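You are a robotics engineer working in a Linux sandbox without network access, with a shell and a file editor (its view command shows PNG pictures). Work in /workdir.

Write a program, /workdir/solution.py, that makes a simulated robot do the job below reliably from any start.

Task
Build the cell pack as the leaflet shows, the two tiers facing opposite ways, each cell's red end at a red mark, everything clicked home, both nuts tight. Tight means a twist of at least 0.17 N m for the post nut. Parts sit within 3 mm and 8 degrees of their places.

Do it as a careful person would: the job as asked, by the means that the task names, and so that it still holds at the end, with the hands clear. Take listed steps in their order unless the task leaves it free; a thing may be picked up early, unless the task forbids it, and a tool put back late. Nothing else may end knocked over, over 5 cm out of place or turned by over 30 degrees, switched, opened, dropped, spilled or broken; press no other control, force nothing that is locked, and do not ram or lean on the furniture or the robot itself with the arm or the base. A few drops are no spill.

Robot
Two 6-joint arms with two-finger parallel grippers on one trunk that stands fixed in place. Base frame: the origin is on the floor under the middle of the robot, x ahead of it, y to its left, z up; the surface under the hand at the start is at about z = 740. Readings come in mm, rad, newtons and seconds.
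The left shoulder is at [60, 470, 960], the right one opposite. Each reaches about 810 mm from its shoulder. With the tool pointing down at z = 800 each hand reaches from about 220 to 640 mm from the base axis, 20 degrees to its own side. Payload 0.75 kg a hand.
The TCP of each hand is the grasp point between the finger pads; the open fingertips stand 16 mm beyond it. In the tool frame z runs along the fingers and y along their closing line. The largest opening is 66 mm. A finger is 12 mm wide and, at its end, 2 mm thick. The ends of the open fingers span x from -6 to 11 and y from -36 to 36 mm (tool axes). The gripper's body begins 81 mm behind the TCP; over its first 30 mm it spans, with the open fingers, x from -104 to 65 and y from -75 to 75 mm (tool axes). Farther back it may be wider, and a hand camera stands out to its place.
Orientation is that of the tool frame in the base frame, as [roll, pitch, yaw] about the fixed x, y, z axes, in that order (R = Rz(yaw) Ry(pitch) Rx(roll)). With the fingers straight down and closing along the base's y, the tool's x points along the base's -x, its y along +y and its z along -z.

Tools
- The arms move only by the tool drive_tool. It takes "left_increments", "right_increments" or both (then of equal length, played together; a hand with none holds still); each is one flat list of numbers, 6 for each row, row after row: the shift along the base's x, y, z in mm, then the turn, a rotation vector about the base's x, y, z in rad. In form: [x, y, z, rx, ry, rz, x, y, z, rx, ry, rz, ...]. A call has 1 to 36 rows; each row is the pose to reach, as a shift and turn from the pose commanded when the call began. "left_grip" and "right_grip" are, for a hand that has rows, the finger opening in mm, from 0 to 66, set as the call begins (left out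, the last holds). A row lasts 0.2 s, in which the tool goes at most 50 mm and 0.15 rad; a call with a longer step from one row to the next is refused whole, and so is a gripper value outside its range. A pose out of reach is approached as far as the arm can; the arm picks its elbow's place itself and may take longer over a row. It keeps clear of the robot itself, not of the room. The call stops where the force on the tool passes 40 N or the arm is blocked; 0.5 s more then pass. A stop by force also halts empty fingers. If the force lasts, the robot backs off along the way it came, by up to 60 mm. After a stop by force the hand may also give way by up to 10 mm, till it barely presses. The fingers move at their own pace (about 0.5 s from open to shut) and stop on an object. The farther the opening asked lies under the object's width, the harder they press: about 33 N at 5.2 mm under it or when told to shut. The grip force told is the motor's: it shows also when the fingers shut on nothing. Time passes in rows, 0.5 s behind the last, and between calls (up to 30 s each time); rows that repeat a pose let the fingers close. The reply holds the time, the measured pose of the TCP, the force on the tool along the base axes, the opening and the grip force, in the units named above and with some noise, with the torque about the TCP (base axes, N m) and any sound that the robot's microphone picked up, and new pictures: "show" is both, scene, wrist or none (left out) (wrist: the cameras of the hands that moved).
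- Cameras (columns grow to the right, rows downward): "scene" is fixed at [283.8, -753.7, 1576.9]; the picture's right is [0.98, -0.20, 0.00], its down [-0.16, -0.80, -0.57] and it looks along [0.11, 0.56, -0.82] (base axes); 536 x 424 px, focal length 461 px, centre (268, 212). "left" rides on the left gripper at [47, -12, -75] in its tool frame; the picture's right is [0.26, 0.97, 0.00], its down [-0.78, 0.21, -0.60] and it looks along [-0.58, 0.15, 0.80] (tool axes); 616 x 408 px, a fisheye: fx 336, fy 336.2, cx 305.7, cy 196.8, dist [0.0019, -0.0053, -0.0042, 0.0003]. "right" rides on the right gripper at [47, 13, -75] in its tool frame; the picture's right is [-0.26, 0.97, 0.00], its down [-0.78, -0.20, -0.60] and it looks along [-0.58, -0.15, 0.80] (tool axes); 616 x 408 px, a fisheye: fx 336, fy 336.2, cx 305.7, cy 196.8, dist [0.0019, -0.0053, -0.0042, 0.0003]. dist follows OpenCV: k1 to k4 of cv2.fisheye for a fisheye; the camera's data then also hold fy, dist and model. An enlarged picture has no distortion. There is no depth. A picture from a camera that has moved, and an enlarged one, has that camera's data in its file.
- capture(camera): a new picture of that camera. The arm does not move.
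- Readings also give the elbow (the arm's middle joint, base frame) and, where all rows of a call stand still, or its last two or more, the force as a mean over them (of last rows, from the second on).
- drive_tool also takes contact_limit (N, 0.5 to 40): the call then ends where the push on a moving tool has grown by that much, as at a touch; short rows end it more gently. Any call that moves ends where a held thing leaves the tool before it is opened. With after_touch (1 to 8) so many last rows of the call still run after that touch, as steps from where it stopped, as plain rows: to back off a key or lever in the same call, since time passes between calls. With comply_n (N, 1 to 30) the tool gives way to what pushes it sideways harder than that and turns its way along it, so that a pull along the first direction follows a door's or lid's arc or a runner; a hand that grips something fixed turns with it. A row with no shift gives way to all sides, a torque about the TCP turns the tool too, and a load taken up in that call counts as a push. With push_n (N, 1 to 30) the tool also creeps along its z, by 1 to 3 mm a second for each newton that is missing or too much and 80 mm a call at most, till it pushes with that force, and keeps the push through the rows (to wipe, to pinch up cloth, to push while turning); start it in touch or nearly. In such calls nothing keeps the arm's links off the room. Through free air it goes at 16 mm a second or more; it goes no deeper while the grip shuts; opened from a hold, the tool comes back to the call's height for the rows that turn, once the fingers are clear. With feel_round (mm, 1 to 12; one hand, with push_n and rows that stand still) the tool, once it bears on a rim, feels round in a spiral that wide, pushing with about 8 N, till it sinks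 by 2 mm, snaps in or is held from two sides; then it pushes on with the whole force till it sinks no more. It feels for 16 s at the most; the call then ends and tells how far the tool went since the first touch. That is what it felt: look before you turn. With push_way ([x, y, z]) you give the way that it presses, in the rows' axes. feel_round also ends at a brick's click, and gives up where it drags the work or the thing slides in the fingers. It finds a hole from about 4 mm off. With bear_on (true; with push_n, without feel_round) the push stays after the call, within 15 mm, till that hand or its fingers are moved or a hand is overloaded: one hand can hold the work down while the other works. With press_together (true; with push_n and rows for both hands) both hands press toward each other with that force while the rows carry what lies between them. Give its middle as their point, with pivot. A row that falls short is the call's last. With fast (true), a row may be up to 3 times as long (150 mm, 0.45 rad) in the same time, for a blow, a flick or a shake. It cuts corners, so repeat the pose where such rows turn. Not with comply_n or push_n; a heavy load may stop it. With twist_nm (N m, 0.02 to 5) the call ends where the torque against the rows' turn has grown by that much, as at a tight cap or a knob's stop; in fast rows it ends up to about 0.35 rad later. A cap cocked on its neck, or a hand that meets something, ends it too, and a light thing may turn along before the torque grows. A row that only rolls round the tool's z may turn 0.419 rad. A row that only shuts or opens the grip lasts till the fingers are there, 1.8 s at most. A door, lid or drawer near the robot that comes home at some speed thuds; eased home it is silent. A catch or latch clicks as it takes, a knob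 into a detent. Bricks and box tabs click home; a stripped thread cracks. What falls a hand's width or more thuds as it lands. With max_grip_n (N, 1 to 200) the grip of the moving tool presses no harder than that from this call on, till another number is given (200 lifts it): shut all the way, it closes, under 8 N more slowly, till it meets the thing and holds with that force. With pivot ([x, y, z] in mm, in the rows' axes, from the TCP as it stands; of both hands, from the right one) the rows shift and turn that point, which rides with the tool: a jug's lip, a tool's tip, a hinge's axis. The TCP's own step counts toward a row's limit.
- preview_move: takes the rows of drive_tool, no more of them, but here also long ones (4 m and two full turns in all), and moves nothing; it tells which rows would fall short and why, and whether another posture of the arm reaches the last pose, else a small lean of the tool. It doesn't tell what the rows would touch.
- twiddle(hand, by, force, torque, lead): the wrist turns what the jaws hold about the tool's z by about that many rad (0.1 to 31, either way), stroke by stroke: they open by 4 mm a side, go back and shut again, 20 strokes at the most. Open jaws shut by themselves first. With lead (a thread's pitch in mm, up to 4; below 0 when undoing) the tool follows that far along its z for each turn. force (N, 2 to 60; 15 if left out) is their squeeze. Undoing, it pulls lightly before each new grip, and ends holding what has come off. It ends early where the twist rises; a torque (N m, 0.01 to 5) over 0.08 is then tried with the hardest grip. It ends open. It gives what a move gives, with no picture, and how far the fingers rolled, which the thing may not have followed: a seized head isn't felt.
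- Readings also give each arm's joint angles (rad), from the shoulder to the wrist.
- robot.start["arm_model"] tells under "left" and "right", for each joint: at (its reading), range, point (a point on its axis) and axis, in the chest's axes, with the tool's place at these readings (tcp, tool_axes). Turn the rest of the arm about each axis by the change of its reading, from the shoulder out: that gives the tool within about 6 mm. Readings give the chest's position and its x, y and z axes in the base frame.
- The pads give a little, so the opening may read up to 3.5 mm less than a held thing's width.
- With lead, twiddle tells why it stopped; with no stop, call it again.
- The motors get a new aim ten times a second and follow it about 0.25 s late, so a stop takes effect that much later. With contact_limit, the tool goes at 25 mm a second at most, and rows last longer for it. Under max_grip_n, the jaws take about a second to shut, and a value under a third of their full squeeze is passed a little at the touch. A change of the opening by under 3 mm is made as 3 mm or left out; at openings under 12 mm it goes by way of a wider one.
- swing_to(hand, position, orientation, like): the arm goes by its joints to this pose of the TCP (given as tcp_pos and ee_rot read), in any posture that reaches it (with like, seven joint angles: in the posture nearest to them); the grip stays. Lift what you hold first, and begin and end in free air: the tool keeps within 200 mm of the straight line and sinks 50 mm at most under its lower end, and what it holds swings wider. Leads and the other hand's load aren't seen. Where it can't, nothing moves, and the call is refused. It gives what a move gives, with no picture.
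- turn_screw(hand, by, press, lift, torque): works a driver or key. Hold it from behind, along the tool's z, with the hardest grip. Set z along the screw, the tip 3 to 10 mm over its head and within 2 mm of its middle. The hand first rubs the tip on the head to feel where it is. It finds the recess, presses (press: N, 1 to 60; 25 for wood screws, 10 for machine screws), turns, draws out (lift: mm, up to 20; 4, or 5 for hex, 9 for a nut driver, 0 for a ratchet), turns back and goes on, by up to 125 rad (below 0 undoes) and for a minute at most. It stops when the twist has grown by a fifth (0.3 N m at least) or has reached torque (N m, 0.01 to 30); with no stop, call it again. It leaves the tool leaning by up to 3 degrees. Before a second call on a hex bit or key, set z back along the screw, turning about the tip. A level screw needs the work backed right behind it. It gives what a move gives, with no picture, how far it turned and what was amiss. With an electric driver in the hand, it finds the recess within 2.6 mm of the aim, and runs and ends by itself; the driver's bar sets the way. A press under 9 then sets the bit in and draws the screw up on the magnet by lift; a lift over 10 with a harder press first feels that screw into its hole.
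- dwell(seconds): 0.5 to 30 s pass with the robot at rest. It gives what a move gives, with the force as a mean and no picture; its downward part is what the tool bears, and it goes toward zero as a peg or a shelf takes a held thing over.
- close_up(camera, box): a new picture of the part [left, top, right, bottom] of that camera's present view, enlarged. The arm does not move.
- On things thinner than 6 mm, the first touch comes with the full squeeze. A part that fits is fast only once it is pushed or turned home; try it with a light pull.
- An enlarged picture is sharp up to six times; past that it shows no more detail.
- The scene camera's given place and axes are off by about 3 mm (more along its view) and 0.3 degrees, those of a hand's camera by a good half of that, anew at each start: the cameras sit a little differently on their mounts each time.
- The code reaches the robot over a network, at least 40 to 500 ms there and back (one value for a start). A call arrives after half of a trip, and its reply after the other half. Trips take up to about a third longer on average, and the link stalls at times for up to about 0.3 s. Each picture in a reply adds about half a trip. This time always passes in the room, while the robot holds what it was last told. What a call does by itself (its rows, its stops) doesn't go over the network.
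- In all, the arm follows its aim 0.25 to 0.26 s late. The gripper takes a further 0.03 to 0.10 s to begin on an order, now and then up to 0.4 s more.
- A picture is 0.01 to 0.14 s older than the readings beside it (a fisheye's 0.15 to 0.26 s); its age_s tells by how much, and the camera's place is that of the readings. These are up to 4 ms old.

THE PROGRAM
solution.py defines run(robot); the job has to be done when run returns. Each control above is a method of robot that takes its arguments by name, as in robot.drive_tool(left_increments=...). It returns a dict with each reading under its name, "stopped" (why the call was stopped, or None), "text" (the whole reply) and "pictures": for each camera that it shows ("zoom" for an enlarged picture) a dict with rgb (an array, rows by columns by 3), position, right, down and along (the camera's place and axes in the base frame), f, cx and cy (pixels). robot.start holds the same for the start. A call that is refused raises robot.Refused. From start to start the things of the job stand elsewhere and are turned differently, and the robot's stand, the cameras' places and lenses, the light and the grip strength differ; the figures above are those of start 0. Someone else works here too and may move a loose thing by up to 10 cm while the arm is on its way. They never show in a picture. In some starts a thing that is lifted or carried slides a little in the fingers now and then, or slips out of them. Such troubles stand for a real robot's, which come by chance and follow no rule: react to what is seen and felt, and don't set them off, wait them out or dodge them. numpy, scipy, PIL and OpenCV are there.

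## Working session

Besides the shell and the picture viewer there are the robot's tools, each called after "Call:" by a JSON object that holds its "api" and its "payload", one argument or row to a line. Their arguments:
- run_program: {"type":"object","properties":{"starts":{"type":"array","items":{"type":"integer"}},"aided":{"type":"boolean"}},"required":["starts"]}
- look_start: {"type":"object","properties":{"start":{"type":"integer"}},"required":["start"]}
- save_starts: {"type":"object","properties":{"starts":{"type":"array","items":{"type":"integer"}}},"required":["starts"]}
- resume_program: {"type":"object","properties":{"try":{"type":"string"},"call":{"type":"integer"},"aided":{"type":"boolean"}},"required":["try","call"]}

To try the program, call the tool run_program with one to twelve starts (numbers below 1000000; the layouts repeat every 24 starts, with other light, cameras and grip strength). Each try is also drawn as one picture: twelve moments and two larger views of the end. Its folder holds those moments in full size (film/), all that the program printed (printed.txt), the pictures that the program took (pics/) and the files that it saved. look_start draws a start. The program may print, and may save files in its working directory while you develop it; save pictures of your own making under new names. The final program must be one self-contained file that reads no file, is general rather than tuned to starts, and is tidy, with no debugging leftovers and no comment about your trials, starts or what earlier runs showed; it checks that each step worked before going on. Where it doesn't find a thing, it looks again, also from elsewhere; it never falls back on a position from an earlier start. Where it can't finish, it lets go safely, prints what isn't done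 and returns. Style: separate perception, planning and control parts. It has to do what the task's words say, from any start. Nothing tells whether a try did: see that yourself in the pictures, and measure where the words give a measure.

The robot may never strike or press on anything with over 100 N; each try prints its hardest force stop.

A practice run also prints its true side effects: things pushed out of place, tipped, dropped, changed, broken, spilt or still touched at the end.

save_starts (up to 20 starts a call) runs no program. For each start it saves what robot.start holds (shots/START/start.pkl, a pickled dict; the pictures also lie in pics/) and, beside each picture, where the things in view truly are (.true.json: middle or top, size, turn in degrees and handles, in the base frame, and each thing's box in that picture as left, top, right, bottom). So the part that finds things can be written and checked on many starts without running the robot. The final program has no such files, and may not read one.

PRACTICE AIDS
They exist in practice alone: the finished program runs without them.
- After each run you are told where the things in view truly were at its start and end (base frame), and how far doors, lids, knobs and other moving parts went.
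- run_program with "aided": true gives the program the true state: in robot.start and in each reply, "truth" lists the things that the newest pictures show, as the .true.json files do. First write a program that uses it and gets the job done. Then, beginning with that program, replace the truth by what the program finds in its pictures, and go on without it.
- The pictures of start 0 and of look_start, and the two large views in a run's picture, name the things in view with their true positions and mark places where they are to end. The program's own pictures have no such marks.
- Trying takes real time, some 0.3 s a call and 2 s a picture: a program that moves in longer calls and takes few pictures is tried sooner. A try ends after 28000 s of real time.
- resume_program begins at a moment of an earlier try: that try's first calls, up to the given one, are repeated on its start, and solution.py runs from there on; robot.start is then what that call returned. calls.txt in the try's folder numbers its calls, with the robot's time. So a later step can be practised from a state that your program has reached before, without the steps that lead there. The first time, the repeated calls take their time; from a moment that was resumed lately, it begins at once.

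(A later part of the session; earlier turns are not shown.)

View /workdir/v/a.png

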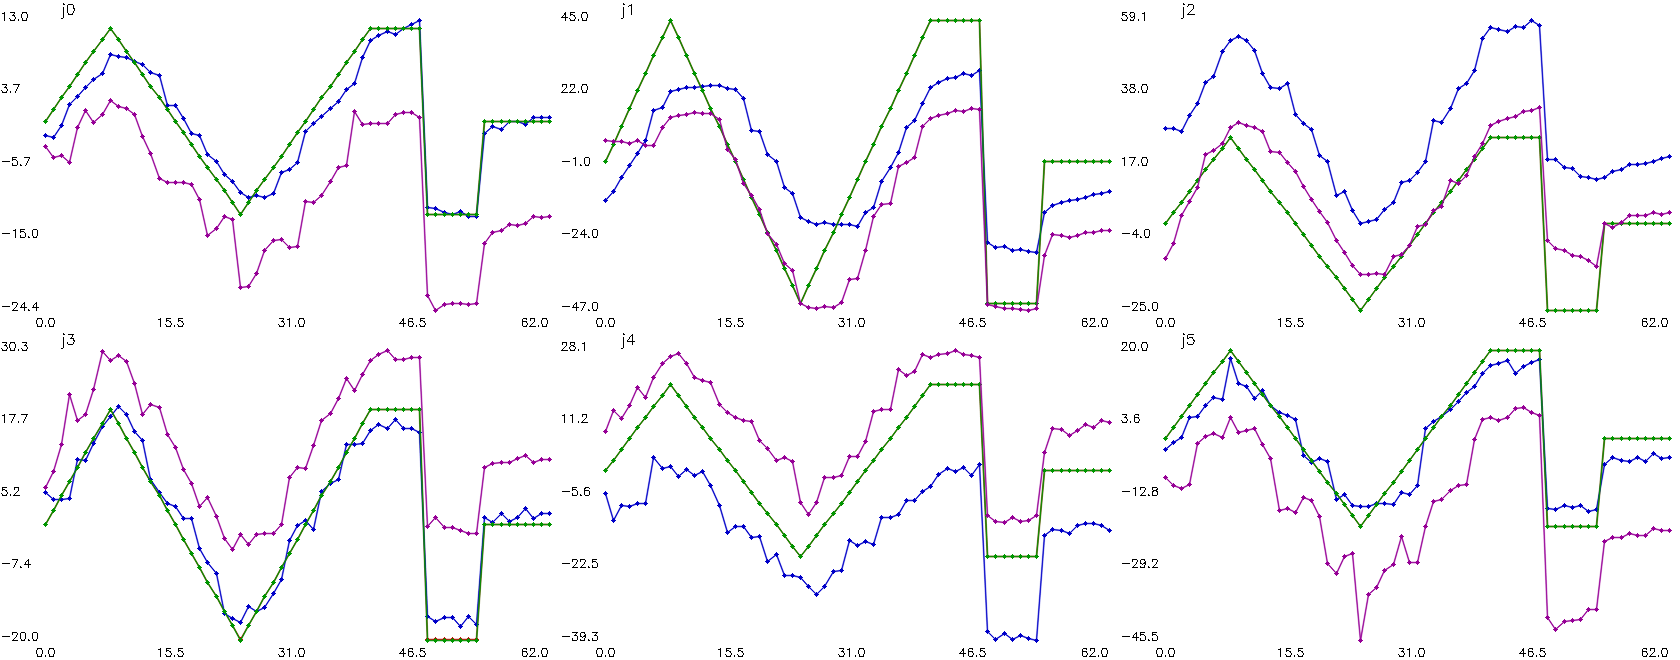

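```bash
cd /workdir; ls; ls src dev runs
```

```text
dev
pics
runs
shots
solution.py
src
start0
v
dev:
G.pkl
base0.py
c1.py
c1_009_start0.pkl
c1_009_start5.pkl
c2.py
c3.py
cams0.pkl
e1.py
fitmodel.py
j1.pkl
j1.py
kin.py
lib.py
m0.py
m1.py
m2.py
pl1.pkl
pl2.pkl
plot.py
show.py

runs:
003_start0
004_start0
005_start0
006_start0
007_start0
008_start0
009_start0
009_start5
010_start0

src:
a_geometry.py
b_parts.py
c_vision.py
```

```bash
cd /workdir; cat src/a_geometry.py src/b_parts.py src/c_vision.py
```

```text
import numpy as np
import cv2
from scipy.spatial import ConvexHull
from scipy.spatial.transform import Rotation

# =====================================================================================
# Geometry: a pose is a 4 x 4 matrix, lengths are in mm, angles in rad
# =====================================================================================

EX, EY, EZ = np.eye(3)
DEG = np.pi / 180


def unit(v):
    return v / np.maximum(np.linalg.norm(v, axis=-1, keepdims=True), 1e-12)


def wrap(angle, period=2 * np.pi):
    return (angle + period / 2) % period - period / 2


def rot(vector):
    return cv2.Rodrigues(np.asarray(vector, float).copy())[0]


def rotvec(matrix):
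    return Rotation.from_matrix(matrix).as_rotvec()


def pose(place=(0, 0, 0), turn=None):
    out = np.eye(4)
    out[:3, 3] = place
    if turn is not None:
        out[:3, :3] = turn
    return out


def shift(x=0.0, y=0.0, z=0.0):
    return pose((x, y, z))


def spin(vector):
    return pose(turn=rot(vector))


def flat(x, y, z, yaw):
    return pose((x, y, z), rot(EZ * yaw))


def inv(a):
    return pose(-a[:3, :3].T @ a[:3, 3], a[:3, :3].T)


def apply(a, points):
    return np.asarray(points, float) @ a[:3, :3].T + a[:3, 3]


def nudge(a, step):
    """The pose shifted by step[:3] and turned by step[3:] about its own origin, in the outer axes."""
    return pose(a[:3, 3] + step[:3], rot(step[3:]) @ a[:3, :3])


def between(a, b):
    """The step with which nudge takes a to b."""
    return np.r_[b[:3, 3] - a[:3, 3], rotvec(b[:3, :3] @ a[:3, :3].T)]


def heading(v):
    return float(np.arctan2(v[1], v[0]))


class Solid:
    """A convex body of one colour: its face planes and its edges."""

    def __init__(self, points, colour, traced=True):
        points = np.asarray(points, float)
        hull = ConvexHull(points)
        self.colour, self.traced = colour, traced
        self.points = points[hull.vertices]
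        _, first = np.unique(hull.equations.round(4) + 0.0, axis=0, return_index=True)
        self.planes = hull.equations[first]
        self.middle = (self.points.min(0) + self.points.max(0)) / 2
        self.radius = np.linalg.norm(self.points - self.middle, axis=1).max()
        edges = []
        for i, (corners, others) in enumerate(zip(hull.simplices, hull.neighbors)):
            for k, j in enumerate(others):
                if j > i and hull.equations[i, :3] @ hull.equations[j, :3] < 0.9999:
                    a, b = np.delete(corners, k)
                    edges.append([points[a], points[b], hull.equations[i, :3], hull.equations[j, :3]])
        self.edges = np.array(edges)

    def hit(self, origin, rays):
        """The distance along each ray to the body (inf for a miss) and the normal there."""
        rate = rays @ self.planes[:, :3].T
        rate[np.abs(rate) < 1e-9] = 1e-9
        when = -(self.planes[:, :3] @ origin + self.planes[:, 3]) / rate
        entries = np.where(rate < 0, when, -np.inf)
        enter, leave = entries.max(1), np.where(rate > 0, when, np.inf).min(1)
        return np.where((enter < leave) & (enter > 0), enter, np.inf), self.planes[entries.argmax(1), :3]

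    def distance(self, points):
        """A lower bound of each point's distance from the body, negative inside."""
        return (points @ self.planes[:, :3].T + self.planes[:, 3]).max(-1)


def corners(xs, ys, zs):
    return np.array([(x, y, z) for x in xs for y in ys for z in zs], float)


def box(xs, ys, zs, colour, bevel=0.0, traced=True):
    points = corners(xs, ys, zs)
    if bevel:
        inward = bevel * np.sign(points.mean(0) - points)
        points = np.vstack([points + inward * keep for keep in 1 - np.eye(3)])
    return Solid(points, colour, traced)


def rod(middle, axis, radius, span, colour, sides=24, traced=True):
    """A cylinder along one of the axes (0, 1 or 2)."""
    angles = np.arange(sides) * 2 * np.pi / sides
    radius *= 2 / (1 + np.cos(np.pi / sides))
    ring = np.array([(end, radius * np.cos(a), radius * np.sin(a)) for end in span for a in angles])
    return Solid(np.roll(ring, axis, axis=1) + middle, colour, traced)


def around(middle, size):
    return middle - size / 2, middle + size / 2


# =====================================================================================
# The parts. The pack's frame has its origin under the middle between the posts, x away
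# from the robot, y along the posts' line and z up.
# =====================================================================================

WHITE, RED, YELLOW, GREEN = (230, 230, 230), (210, 40, 40), (230, 190, 30), (40, 160, 70)
TEAL, BRASS, STEEL, SLATE = (30, 160, 170), (190, 140, 30), (170, 170, 170), (75, 78, 92)
DARK, BLACK, GROUND, FINGER = (45, 45, 50), (15, 15, 15), (150, 150, 150), (1, 2, 3)

MAT_Z, TABLE_Z = 750.0, 740.0
BAYS = (-73.5, -46.5, -19.5, 19.5, 46.5, 73.5)
PLATE, TIER, BAY_FLOOR = 4.0, 22.6, 2.9
POST_Y, POST_TOP = 99.0, 64.0
CELL_RADIUS, CELL_LENGTH = 9.15, 65.0
DECK_TOP, BLOCK_TOP, SOCKET_TOP = 5.0, 18.9, 16.0
SOCKET_AT = (-28.0, -56.0)


def mark(xs, ys, z, colour):
    return box(xs, ys, (z, z + 0.05), colour)


def tray_shape(z):
    """One tier of bays with its red marks at +x."""
    top, floor = z + TIER, z + BAY_FLOOR
    solids = [box((-44, 44), (-87, 87), (z, floor), WHITE), box((-34, 34), (-4.9, 4.9), (z, top - 0.3), WHITE)]
    for side in (-1, 1):
        wall = ((44, z), (44, top), (34.8, top), (32.9, top - 3.1), (32.9, z))
        solids.append(Solid([(side * x, y, h) for x, h in wall for y in (-87, 87)], WHITE))
        solids.append(box((-16, 16), (side * 87, side * 111), (z, top), WHITE))
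    divider = ((9.6, z), (9.6, z + 11.9), (11.6, z + 14.5), (13.5, z + 14.5), (13.5, z))
    for y in BAYS:
        solids += [Solid([(x, y + side * d, h) for d, h in divider for x in (-32.9, 32.9)], WHITE) for side in (-1, 1)]
        solids += [mark((35.5, 43.4), around(y, 22), top, RED), box((44, 44.05), around(y, 22), (z + 7.6, z + 20.8), RED),
                   mark(around(20, 15), around(y, 4), floor, RED), mark(around(20, 4), around(y, 15), floor, RED)]
    return solids


def deck_shape():
    solids = [box((-44, 44), (-110.5, 110.5), (0, DECK_TOP), SLATE), box((-8, 8), (-38, 38), (DECK_TOP, BLOCK_TOP), DARK),
              mark((-24, -15), (-31, -7), DECK_TOP, GREEN), mark((-24, -15), (7, 31), DECK_TOP, YELLOW),
              box((16.1, 40), (-70, 70), (DECK_TOP, 6.4), GREEN),
              box(around(SOCKET_AT[0], 12.1), around(SOCKET_AT[1], 19.1), (DECK_TOP, SOCKET_TOP), YELLOW)]
    solids += [box(around(27.5, 10.8), around(y, 9.9), (6.4, 8.5), DARK) for y in (-55, -40, -10, 25, 40, 55)]
    for side in (-1, 1):
        solids.append(rod((0, side * 98.7, 0), 2, 4.1, (DECK_TOP, DECK_TOP + 0.05), BLACK))
        solids.append(mark(around(0, 5.7), around(side * 19, 27.7), BLOCK_TOP, BLACK))
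    return solids


POSTS = [rod((0, side * POST_Y, 0), 2, 2.9, (PLATE, POST_TOP - 1), STEEL, 12) for side in (-1, 1)]
BASE = tray_shape(PLATE) + POSTS + [box((-56.3, 49.7), (-118, 118), (0, PLATE), DARK),
                                    box((-55.8, -46), (41, 69), (PLATE, 15), YELLOW)]
HOLDER = tray_shape(0) + [rod((0, side * POST_Y, 0), 2, 3.9, (TIER, TIER + 0.05), BLACK) for side in (-1, 1)]
DECK = deck_shape()


# =====================================================================================
# Perception: pictures, and fitting the parts' shapes to them
# =====================================================================================

class Picture:
    """One picture with its lens. `camera` is the best known pose of the camera."""

    def __init__(self, data):
        self.rgb = data['rgb']
        self.height, self.width = self.rgb.shape[:2]
        self.focal = np.array([data['f'], data.get('fy', data['f'])], float)
        self.centre = np.array([data['cx'], data['cy']], float) - 0.5
        self.dist = np.array(data['dist']) if data.get('model') == 'fisheye' else None
        axes = np.array([data['right'], data['down'], data['along']]).T
        self.camera = pose(data['position'], Rotation.from_matrix(axes).as_matrix())
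        self._channels = None

    def _bent(self, angle):
        return angle * np.polyval(np.r_[self.dist[::-1], 1], angle ** 2)

    def project(self, points):
        """Pixels of points that are given in the camera's frame."""
        if self.dist is None:
            return points[..., :2] / np.maximum(points[..., 2:], 1e-3) * self.focal + self.centre
        off = np.maximum(np.linalg.norm(points[..., :2], axis=-1, keepdims=True), 1e-9)
        angle = np.minimum(np.arctan2(off, points[..., 2:]), 1.5)
        return points[..., :2] / off * self._bent(angle) * self.focal + self.centre

    def rays(self, pixels):
        """Unit rays through pixels, in the camera's frame."""
        plane = (np.asarray(pixels, float) - self.centre) / self.focal
        if self.dist is None:
            return unit(np.concatenate([plane, np.ones_like(plane[..., :1])], -1))
        bent = np.maximum(np.linalg.norm(plane, axis=-1, keepdims=True), 1e-9)
        angle = bent
        for _ in range(4):
            angle = angle + bent - self._bent(angle)
        return np.concatenate([plane / bent * np.sin(angle), np.cos(angle)], -1)

    def pixels(self, points):
        return self.project(apply(inv(self.camera), points))

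    def on_level(self, pixels, z):
        """Where the rays through pixels meet the level z."""
        rays = self.rays(pixels) @ self.camera[:3, :3].T
        return self.camera[:3, 3] + rays * (z - self.camera[2, 3]) / np.minimum(rays[..., 2:], -1e-3)

    def inside(self, pixels, border=0):
        return ((pixels >= border) & (pixels <= np.array([self.width, self.height]) - 1 - border)).all(-1)

    @property
    def channels(self):
        """Brightness, red against green, and yellow against blue."""
        if self._channels is None:
            self._channels = opponent(cv2.GaussianBlur(self.rgb.astype(np.float32), (0, 0), 0.7))
        return self._channels

    def sample(self, pixels):
        flat_pixels = np.ascontiguousarray(pixels.reshape(len(pixels), -1, 2), np.float32)
        values = cv2.remap(self.channels, flat_pixels, None, cv2.INTER_LINEAR, borderMode=cv2.BORDER_REPLICATE)
        return values.reshape(pixels.shape[:-1] + (3,))


def opponent(rgb):
    r, g, b = np.moveaxis(np.asarray(rgb, np.float32), -1, 0)
    return np.stack([(r + g + b) / 3, r - g, (r + g) / 2 - b], -1)


def cast(bodies, rays):
    """For rays from the camera: the depth, colour and normal of the nearest of (solids, pose) pairs."""
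    depth = np.full(len(rays), np.inf)
    colour = np.tile(np.array(GROUND, float), (len(rays), 1))
    normal = np.zeros((len(rays), 3))
    for solids, place in bodies:
        origin, local = inv(place)[:3, 3], rays @ place[:3, :3]
        for solid in solids:
            towards = solid.middle - origin
            near = np.flatnonzero(towards @ towards - (local @ towards) ** 2 < solid.radius ** 2)
            if len(near):
                far, facing = solid.hit(origin, local[near])
                nearer = far < depth[near]
                chosen = near[nearer]
                depth[chosen], colour[chosen] = far[nearer], solid.colour
                normal[chosen] = facing[nearer] @ place[:3, :3].T
    return depth, colour, normal


def visible_edges(picture, solids, place, others=(), spacing=7.0):
    """Points on the edges of a shape that show in a picture.

    `place` and the poses in `others` are in the camera's frame. Returns the points (shape's frame),
    the edges' normals in the picture and the change of colour that is expected across them.
    """
    edges = np.concatenate([solid.edges for solid in solids if solid.traced])
    sight = edges[:, 0] - inv(place)[:3, 3]
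    front = np.einsum('ij,ikj->ik', sight, edges[:, 2:]) < 0
    sharp = np.einsum('ij,ij->i', edges[:, 2], edges[:, 3]) < 0.5
    edges = edges[(front[:, 0] != front[:, 1]) | (sharp & front[:, 0])]
    ends = apply(place, edges[:, :2])
    length = np.linalg.norm(np.diff(picture.project(ends), axis=1)[:, 0], axis=1)
    counts = np.where((length > 2.5) & (ends[:, :, 2].min(1) > 5), np.clip(length / spacing, 1, 60), 0).astype(int)
    which = np.repeat(np.arange(len(edges)), counts)
    part = (np.arange(len(which)) - np.repeat(np.cumsum(counts) - counts, counts) + 0.5) / counts[which]
    along = edges[which, 1] - edges[which, 0]
    points = edges[which, 0] + along * part[:, None]
    pixels = picture.project(apply(place, points))
    keep = picture.inside(pixels, 4)
    points, pixels, along = points[keep], pixels[keep], along[keep]
    tangent = unit(picture.project(apply(place, points + 0.1 * unit(along))) - pixels)
    normal = np.stack([-tangent[:, 1], tangent[:, 0]], 1)
    probes = np.concatenate([pixels + side * normal for side in (-0.8, 0.8, -3, 3)])
    depth, colour, facing = (v.reshape((4, len(points)) + v.shape[1:])
                             for v in cast([(solids, place), *others], picture.rays(probes)))
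    own = np.linalg.norm(apply(place, points), axis=1)
    change = opponent(colour[1]) - opponent(colour[0])
    distinct = (np.abs(change).sum(1) > 1) | (np.einsum('ij,ij->i', facing[0], facing[1]) < 0.7)
    hidden = (colour == FINGER).all(2).any(0) | (np.maximum(depth[0], depth[1]) < own - 1) \
        | (np.abs(depth[:2] - own).min(0) > 0.012 * own + 1)
    keep = distinct & ~hidden
    return points[keep], normal[keep], change[keep]


def match_edges(picture, pixels, normal, change, reach):
    """How far along its normal each edge point really lies (pixels), and how clearly it shows (0 to 1)."""
    steps = np.arange(-np.ceil(reach) - 2, np.ceil(reach) + 3)
    tangent = np.stack([normal[:, 1], -normal[:, 0]], 1)
    grid = pixels[:, None, None] + steps[:, None, None] * normal[:, None, None] \
        + np.array([-2, 0, 2])[:, None] * tangent[:, None, None]
    profile = picture.sample(grid).mean(2)
    slope = (profile[:, 2:] - profile[:, :-2]) / 2
    tinted = np.linalg.norm(change[:, 1:], axis=1) > 45
    signed = np.abs(change[:, 0]) > 70
    by_light = np.where(signed[:, None], slope[..., 0] * np.sign(change[:, :1]), np.abs(slope[..., 0]))
    by_light = by_light - np.linalg.norm(slope[..., 1:], axis=-1)
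    strength = np.where(tinted[:, None], np.einsum('ijk,ik->ij', slope[..., 1:], unit(change[:, 1:])), by_light)
    left, middle, right = strength[:, :-2], strength[:, 1:-1], strength[:, 2:]
    clarity = np.where((middle >= left) & (middle > right) & (middle > 1.5), middle / (middle + 8), 0)
    best = (clarity * np.exp(-0.7 * (steps[2:-2] / reach) ** 2)).argmax(1)
    left, middle, right, clarity = (v[np.arange(len(best)), best] for v in (left, middle, right, clarity))
    offset = steps[2:-2][best] + 0.5 * (left - right) / np.minimum(left - 2 * middle + right, -1e-6)
    return np.where(clarity > 0, offset, 0), clarity, tinted


class Fit:
    """A fitted pose, how much of the expected outline was found, and the pose's information matrix."""

    def __init__(self, place, share=0.0, count=0, information=None):
        self.place, self.share, self.count = place, share, count
        self.information = np.zeros((6, 6)) if information is None else information


def fit_shape(pictures, solids, place, spread, others=(), reach=4.0, spacing=7.0):
    """Move a shape till its edges lie on those in the pictures.

    `spread` is how far the guess `place` may be off (six standard deviations), `reach` how far the
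    search for edges begins (mm).
    """
    guess, prior = place, np.diag(1 / np.square(spread))
    result = Fit(place)
    for stage in (1.0, 0.7, 0.4, 0.2, 0.1):
        found = []
        for picture in pictures:
            view = inv(picture.camera)
            points, normal, change = visible_edges(picture, solids, view @ place,
                                                   [(s, view @ p) for s, p in others], spacing)
            if len(points):
                seen = apply(view @ place, points)
                scale = picture.focal[0] / np.median(np.linalg.norm(seen, axis=1))
                pixels, limit = picture.project(seen), max(2.5, reach * stage * scale)
                offset, clarity, tinted = match_edges(picture, pixels, normal, change, limit)
                found.append((picture, points, normal, (pixels * normal).sum(1) + offset,
                              clarity * np.where(tinted, 1, 0.4), np.where(tinted, 1, 0.4), limit))
        if not found:
            return Fit(guess)
        for inner in range(4):
            matrix, vector, good, total, count = np.zeros((6, 6)), np.zeros(6), 0.0, 0.0, 0
            for picture, points, normal, target, weight, worth, limit in found:
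                world = apply(place, points)
                pixels = picture.pixels(world)
                rate = np.stack([((picture.pixels(world + 0.01 * e) - pixels) * normal).sum(1) for e in np.eye(3)], 1)
                rate = np.hstack([rate, np.cross(world - place[:3, 3], rate)]) / 0.01
                miss = target - (pixels * normal).sum(1)
                trust = weight / (1 + (miss / max(0.8, limit / (2 + inner))) ** 2) ** 2 / 4
                matrix += rate.T @ (rate * trust[:, None])
                vector += rate.T @ (trust * miss)
                close = (np.abs(miss) < 1.5) & (weight > 0)
                good, total, count = good + worth[close].sum(), total + worth.sum(), count + int(close.sum())
            place = nudge(place, np.linalg.solve(matrix + prior, vector + prior @ between(place, guess)))
        result = Fit(place, good / total, count, matrix)
    return result
```

```bash
cd /workdir; cat dev/base0.py dev/e1.py dev/lib.py dev/fitmodel.py dev/show.py dev/plot.py
```

```text
import numpy as np, cv2, pickle, json
from scipy.spatial.transform import Rotation as Rot
def Rm(rpy): return Rot.from_euler('xyz',rpy).as_matrix()
def Rv(w): return Rot.from_rotvec(w).as_matrix()
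def logR(R): return Rot.from_matrix(R).as_rotvec()
DOWN=np.diag([-1.,1,-1])
def Rz(a): c,s=np.cos(a),np.sin(a); return np.array([[c,-s,0],[s,c,0],[0,0,1.]])
def Ry(a): c,s=np.cos(a),np.sin(a); return np.array([[c,0,s],[0,1.,0],[-s,0,c]])
def Rx(a): c,s=np.cos(a),np.sin(a); return np.array([[1.,0,0],[0,c,-s],[0,s,c]])
SH={'left':np.array([60,470,960.]),'right':np.array([60,-470,960.])}
SG={'left':np.array([-1,1,1,-1,1,-1.]),'right':np.ones(6)}
LO=np.array([-3.054,-1.815,0.035,-3.054,-1.832,-3.054]);HI=np.array([3.054,1.221,3.106,3.054,2.199,3.054])
L1=np.hypot(59.55,300);A1=np.arctan2(59.55,300);L2=300.;L3=199.7
def ik(h,p,R):
    W=p-L3*R[:,2]-SH[h]; D=np.linalg.norm(W)
    if D>L1+L2: return None
    q1=np.arctan2(W[1],W[0]); r=np.hypot(W[0],W[1])
    e=np.arccos(np.clip((D*D-L1*L1-L2*L2)/(2*L1*L2),-1,1))
    q2=np.arctan2(r,W[2])-np.arctan2(L2*np.sin(e),L1+L2*np.cos(e))-A1; q3=e+A1
    M=(Rz(q1)@Ry(q2+q3)).T@R
    q5=np.arccos(np.clip(M[2,2],-1,1)); q4=np.arctan2(M[1,2],M[0,2]); q6=np.arctan2(M[2,1],-M[2,0])
    return np.array([q1,q2,q3,q4,q5,q6])*SG[h]
def margin(h,p,R):
    q=ik(h,p,R)
    if q is None: return -1
    return min((q-LO).min(),(HI-q).min(),q[2]-0.45,q[4]-0.2)
class A:
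    def __init__(s,robot,h):
        s.r=robot;s.h=h;s.last=robot.start
        s.p=np.array(robot.start[h+'_tcp_pos']);s.R=Rm(robot.start[h+'_ee_rot'])
    def go(s,p,R=None,step=40,hold=2,grip=None,**kw):
        R=s.R if R is None else R
        p=np.array(p,float)
        d=p-s.p; w=logR(R@s.R.T)
        n=int(max(1,np.ceil(np.linalg.norm(d)/step),np.ceil(np.linalg.norm(w)/0.14)))
        rows=[np.r_[d,w]*min(1,(i+1)/n) for i in range(n+hold)]
        m=min(margin(s.h,s.p+r[:3],Rv(r[3:])@s.R) for r in rows)
        if m<0: print('margin',m)
        if grip is not None: kw[s.h+'_grip']=grip
        s.last=s.r.drive_tool(**{s.h+'_increments':[float(x) for x in np.ravel(rows)]},**kw)
        s.p=p;s.R=R
        s.got=np.array(s.last[s.h+'_tcp_pos'])
        print(s.h,'cmd',np.round(s.p,1),'err',np.round(s.got-p,1),np.round(np.degrees(logR(Rm(s.last[s.h+'_ee_rot'])@R.T)),2),s.last[s.h+'_force'],s.last[s.h+'_finger_gap'],s.last['stopped'])
        return s.last
    def swing(s,p,R):
        q=ik(s.h,np.array(p,float),R)
        s.last=s.r.swing_to(hand=s.h,position=[float(x) for x in p],orientation=[float(x) for x in Rot.from_matrix(R).as_euler('xyz')],like=[float(x) for x in np.insert(q,2,0)])
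        s.p=np.array(p,float);s.R=R
        s.got=np.array(s.last[s.h+'_tcp_pos'])
        print(s.h,'swing',np.round(s.p,1),'err',np.round(s.got-p,1),np.round(np.degrees(logR(Rm(s.last[s.h+'_ee_rot'])@R.T)),2),s.last['stopped'])
def pix(pic,P):
    d=np.array(P,float)-pic['position']
    v=np.array([d@pic['right'],d@pic['down'],d@pic['along']])
    r=np.hypot(v[0],v[1]);th=np.arctan2(r,v[2])
    return pic['cx']+pic['f']*th*v[0]/r, pic['cy']+pic['f']*th*v[1]/r
def viewpose(h,P,az,tilt,dist,clear=825):
    # camera at azimuth az (direction from target to camera), tilt from vertical
    cam=np.array([47,13 if h=='right' else -12,-75.])
    c=np.array(P,float)+dist*np.array([np.cos(az)*np.sin(tilt),np.sin(az)*np.sin(tilt),np.cos(tilt)])
    dv=(np.array(P)-c)/dist
    best=None
    for zt in (40,80):
      tgt=np.array([0,0,zt]); d=(tgt-cam)/np.linalg.norm(tgt-cam)
      R0=Rot.align_vectors([dv],[d])[0].as_matrix()
      for roll in np.arange(0,6.28,0.1):
        R=Rv(dv*roll)@R0; p=c-R@cam
        m=margin(h,p,R)
        if m<0.05: continue
        pts=np.array([[0,36,16],[0,-36,16],[65,75,-81],[65,-75,-81],[-104,75,-81],[-104,-75,-81.]])@R.T+p
        if pts[:,2].min()<clear or pts[:,0].max()>660: continue
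        q=ik(h,p,R)
        sc=min(m,0.3)-0.05*abs(q[5])-0.1*abs(q[3])-zt/1000
        if best is None or sc>best[0]: best=(sc,p,R)
    return best
def view(a,P,az,tilt,dist,halves,clear=825,tag=''):
    b=viewpose(a.h,P,np.radians(az),np.radians(tilt),dist,clear)
    if b is None: print('no view',P,az,tilt,dist); return
    _,p,R=b
    if np.linalg.norm(logR(R@a.R.T))>0.8 or np.linalg.norm(p-a.p)>100:
        a.go(a.p+[-10,0,40]); a.swing(p+[-10,0,40],R) if margin(a.h,p+[-10,0,40],R)>0 else a.swing(p,R)
    r=a.go(p,R,show='wrist',hold=3)
    u,v=pix(r['pictures'][a.h],P)
    out={'wide':r['pictures'][a.h],'read':{k:v for k,v in r.items() if k not in('pictures','text')},'zoom':[]}
    for half in halves:
        hw=half/dist*336
        vv=max(v,hw)
        out['zoom'].append(a.r.close_up(camera=a.h,box=[int(u-hw),int(vv-hw),int(u+hw),int(vv+hw)])['pictures']['zoom'])
    pickle.dump(out,open(f'view_{tag}.pkl','wb'))
def fk(h,q):
    q=q*SG[h];B=Rz(q[0]);F=B@Ry(q[1]+q[2]);R=F@Rz(q[3])@Ry(q[4])@Rz(q[5])
    return SH[h]+B@Ry(q[1]+A1)[:,2]*L1+F[:,2]*L2+R[:,2]*L3,R
def run(robot):
    global print
    pr=print;print=lambda *a:None
    a=A(robot,'right');L=A(robot,'left');L.go([300,400,1000],DOWN);log=[]
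    def rd(): return ik('right',np.array(a.last['right_tcp_pos']),Rm(a.last['right_ee_rot']))
    def cmd(q,tag,hold=0):
        a.go(*fk('right',q),hold=hold);log.append((tag,a.last['t'],q.copy(),rd(),a.last['right_force']))
    for n,(p,R) in enumerate((([470,-100,880],Ry(-.2)@DOWN),([330,-400,880],DOWN))):
        a.go(p,R);q0=ik('right',np.array(p,float),R)
        amp=np.array([.012,.045,.025,.02,.02,.02])
        for s in list(np.arange(0,1,.125))+list(np.arange(1,-1,-.125))+list(np.arange(-1,1.01,.125)):
            cmd(q0+amp*s,f'ramp{n}')
        for k in range(6):
            a.last=robot.dwell(seconds=2);log.append((f'dwell{n}',a.last['t'],q0+amp,rd(),a.last['right_force']))
        cmd(q0-amp,f'step{n}')
        for k in range(6): cmd(q0-amp,f'step{n}')
        cmd(q0,f'mid{n}')
        for k in range(8): cmd(q0,f'mid{n}',hold=5)
    pickle.dump(log,open('ramp.pkl','wb'))
import sys,glob;sys.path.insert(0,'/workdir/dev')
from show import *
for f in sorted(glob.glob('/workdir/src/*.py')): exec(compile(open(f).read(),f,'exec'))
np.set_printoptions(precision=2,suppress=True,linewidth=160)
_s=open('/workdir/dev/fitmodel.py').read();exec(_s[_s.index('def overlay'):])
import sys;sys.path.insert(0,'/workdir/dev')
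from show import *
exec(open('/workdir/src/a_geometry.py').read())
GROUND=(150,150,150);FINGER=(1,2,3)
exec(open('/workdir/src/c_vision.py').read())
np.set_printoptions(precision=2,suppress=True,linewidth=160)
def overlay(pic,solids,place,others=(),scale=1,spacing=3):
    im=cv2.resize(pic.rgb,None,fx=scale,fy=scale,interpolation=cv2.INTER_CUBIC) if scale!=1 else pic.rgb.copy()
    v=inv(pic.camera)
    pts,n,ch=visible_edges(pic,solids,v@place,[(s,v@p) for s,p in others],spacing)
    for u in (pic.project(apply(v@place,pts))+.5)*scale-.5:
        cv2.circle(im,tuple(np.round(u*16).astype(int)),10,(0,0,255),-1,cv2.LINE_AA,4)
    return im
def bundle(build,par,free,views,iters=6,reach0=2.5,sig=1.0):
    """views: list of [pic, place, kind, others]; optimises params and places"""
    par=dict(par);par0=dict(par)
    for it in range(iters):
        kinds={v[2] for v in views}
        M={k:build(par,k) for k in kinds}
        D={}
        for k in kinds:
            E=np.concatenate([s.edges[:,:2] for s in M[k]])
            dd=[]
            for f in free:
                q=dict(par);q[f]+=0.01;M2=build(q,k);d=[]
                for s,s2 in zip(M[k],M2):
                    e=s.edges[:,:2].reshape(-1,3)
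                    j=np.linalg.norm(e[:,None]-s2.points[None],axis=2).argmin(1)
                    d.append(((s2.points[j]-e)/0.01).reshape(-1,2,3))
                dd.append(np.concatenate(d))
            D[k]=(E,np.array(dd))
        N=len(free)+6*len(views);H=np.zeros((N,N));g=np.zeros(N);stats=[]
        for i,(pic,place,k,others) in enumerate(views):
            v=inv(pic.camera)
            pts,n,ch=visible_edges(pic,M[k],v@place,[(s,v@p) for s,p in others],5)
            W=apply(place,pts);px=pic.pixels(W)
            sc=pic.focal[0]/np.median(np.linalg.norm(apply(v,W),axis=1))
            lim=max(2.5,reach0*sc*0.65**it)
            off,cl,tint=match_edges(pic,px,n,ch,lim)
            rate=np.stack([((pic.pixels(W+0.01*e)-px)*n).sum(1) for e in np.eye(3)],1)/0.01
            E,dd=D[k];a=E[:,0];b=E[:,1]-a
            t=np.clip(((pts[:,None]-a)*b).sum(2)/(b*b).sum(1),0,1)
            j=np.linalg.norm(a+t[...,None]*b-pts[:,None],axis=2).argmin(1);t=t[np.arange(len(j)),j]
            dp=(dd[:,j,0]*(1-t)[:,None]+dd[:,j,1]*t[:,None])@place[:3,:3].T
            J=np.zeros((len(pts),N));J[:,:len(free)]=(dp*rate).sum(2).T
            J[:,len(free)+6*i:len(free)+6*i+6]=np.hstack([rate,np.cross(W-place[:3,3],rate)])
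            w=cl/(1+(off/max(1,lim/2))**2)**2
            H+=J.T@(J*w[:,None]);g+=J.T@(w*off);stats.append(np.mean((abs(off)<1.5)&(cl>0)))
        H[np.arange(N),np.arange(N)]+=np.r_[np.ones(len(free))/sig**2,np.tile([.1,.1,.1,1e3,1e3,1e3],len(views))]
        x=np.linalg.solve(H,g)
        for f,d in zip(free,x): par[f]+=d
        for i,v in enumerate(views): v[1]=nudge(v[1],x[len(free)+6*i:len(free)+6*i+6])
    print('inliers',np.array(stats))
    sd=np.sqrt(np.diag(np.linalg.inv(H)))
    print({f:(round(float(par[f]),2),round(float(s),2)) for f,s in zip(free,sd)})
    return par
import pickle,cv2,numpy as np
def ld(run,tag): return pickle.load(open(f'/workdir/runs/{run}/view_{tag}.pkl','rb'))
def tile(ims,out,nc=2):
    h=max(i.shape[0] for i in ims);w=max(i.shape[1] for i in ims)
    nr=(len(ims)+nc-1)//nc
    S=np.zeros((nr*h,nc*w,3),np.uint8)
    for k,i in enumerate(ims): S[k//nc*h:k//nc*h+i.shape[0],k%nc*w:k%nc*w+i.shape[1]]=i
    cv2.imwrite(out,S[...,::-1])
import cv2,numpy as np
def plot(series,w=500,h=330,title=''):
    im=np.full((h,w,3),255,np.uint8)
    X=np.concatenate([s[0] for s in series]);Y=np.concatenate([s[1] for s in series])
    x0,x1,y0,y1=X.min(),X.max()+1e-9,Y.min(),Y.max()+1e-9
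    C=[(200,0,0),(0,0,200),(0,150,0),(150,0,150),(0,150,150),(0,0,0)]
    for k,(x,y) in enumerate(series):
        P=np.c_[45+(np.array(x)-x0)/(x1-x0)*(w-55),h-20-(np.array(y)-y0)/(y1-y0)*(h-40)].astype(np.int32)
        cv2.polylines(im,[P],False,C[k%6],1,cv2.LINE_AA)
        for p in P: cv2.circle(im,tuple(map(int,p)),2,C[k%6],-1)
    for t in np.linspace(0,1,5):
        cv2.putText(im,'%.1f'%(y0+t*(y1-y0)),(0,int(h-20-t*(h-40))),0,.4,(0,0,0));cv2.putText(im,'%.1f'%(x0+t*(x1-x0)),(int(35+t*(w-75)),h-4),0,.4,(0,0,0))
    cv2.putText(im,title,(60,14),0,.5,(0,0,0));return im
```

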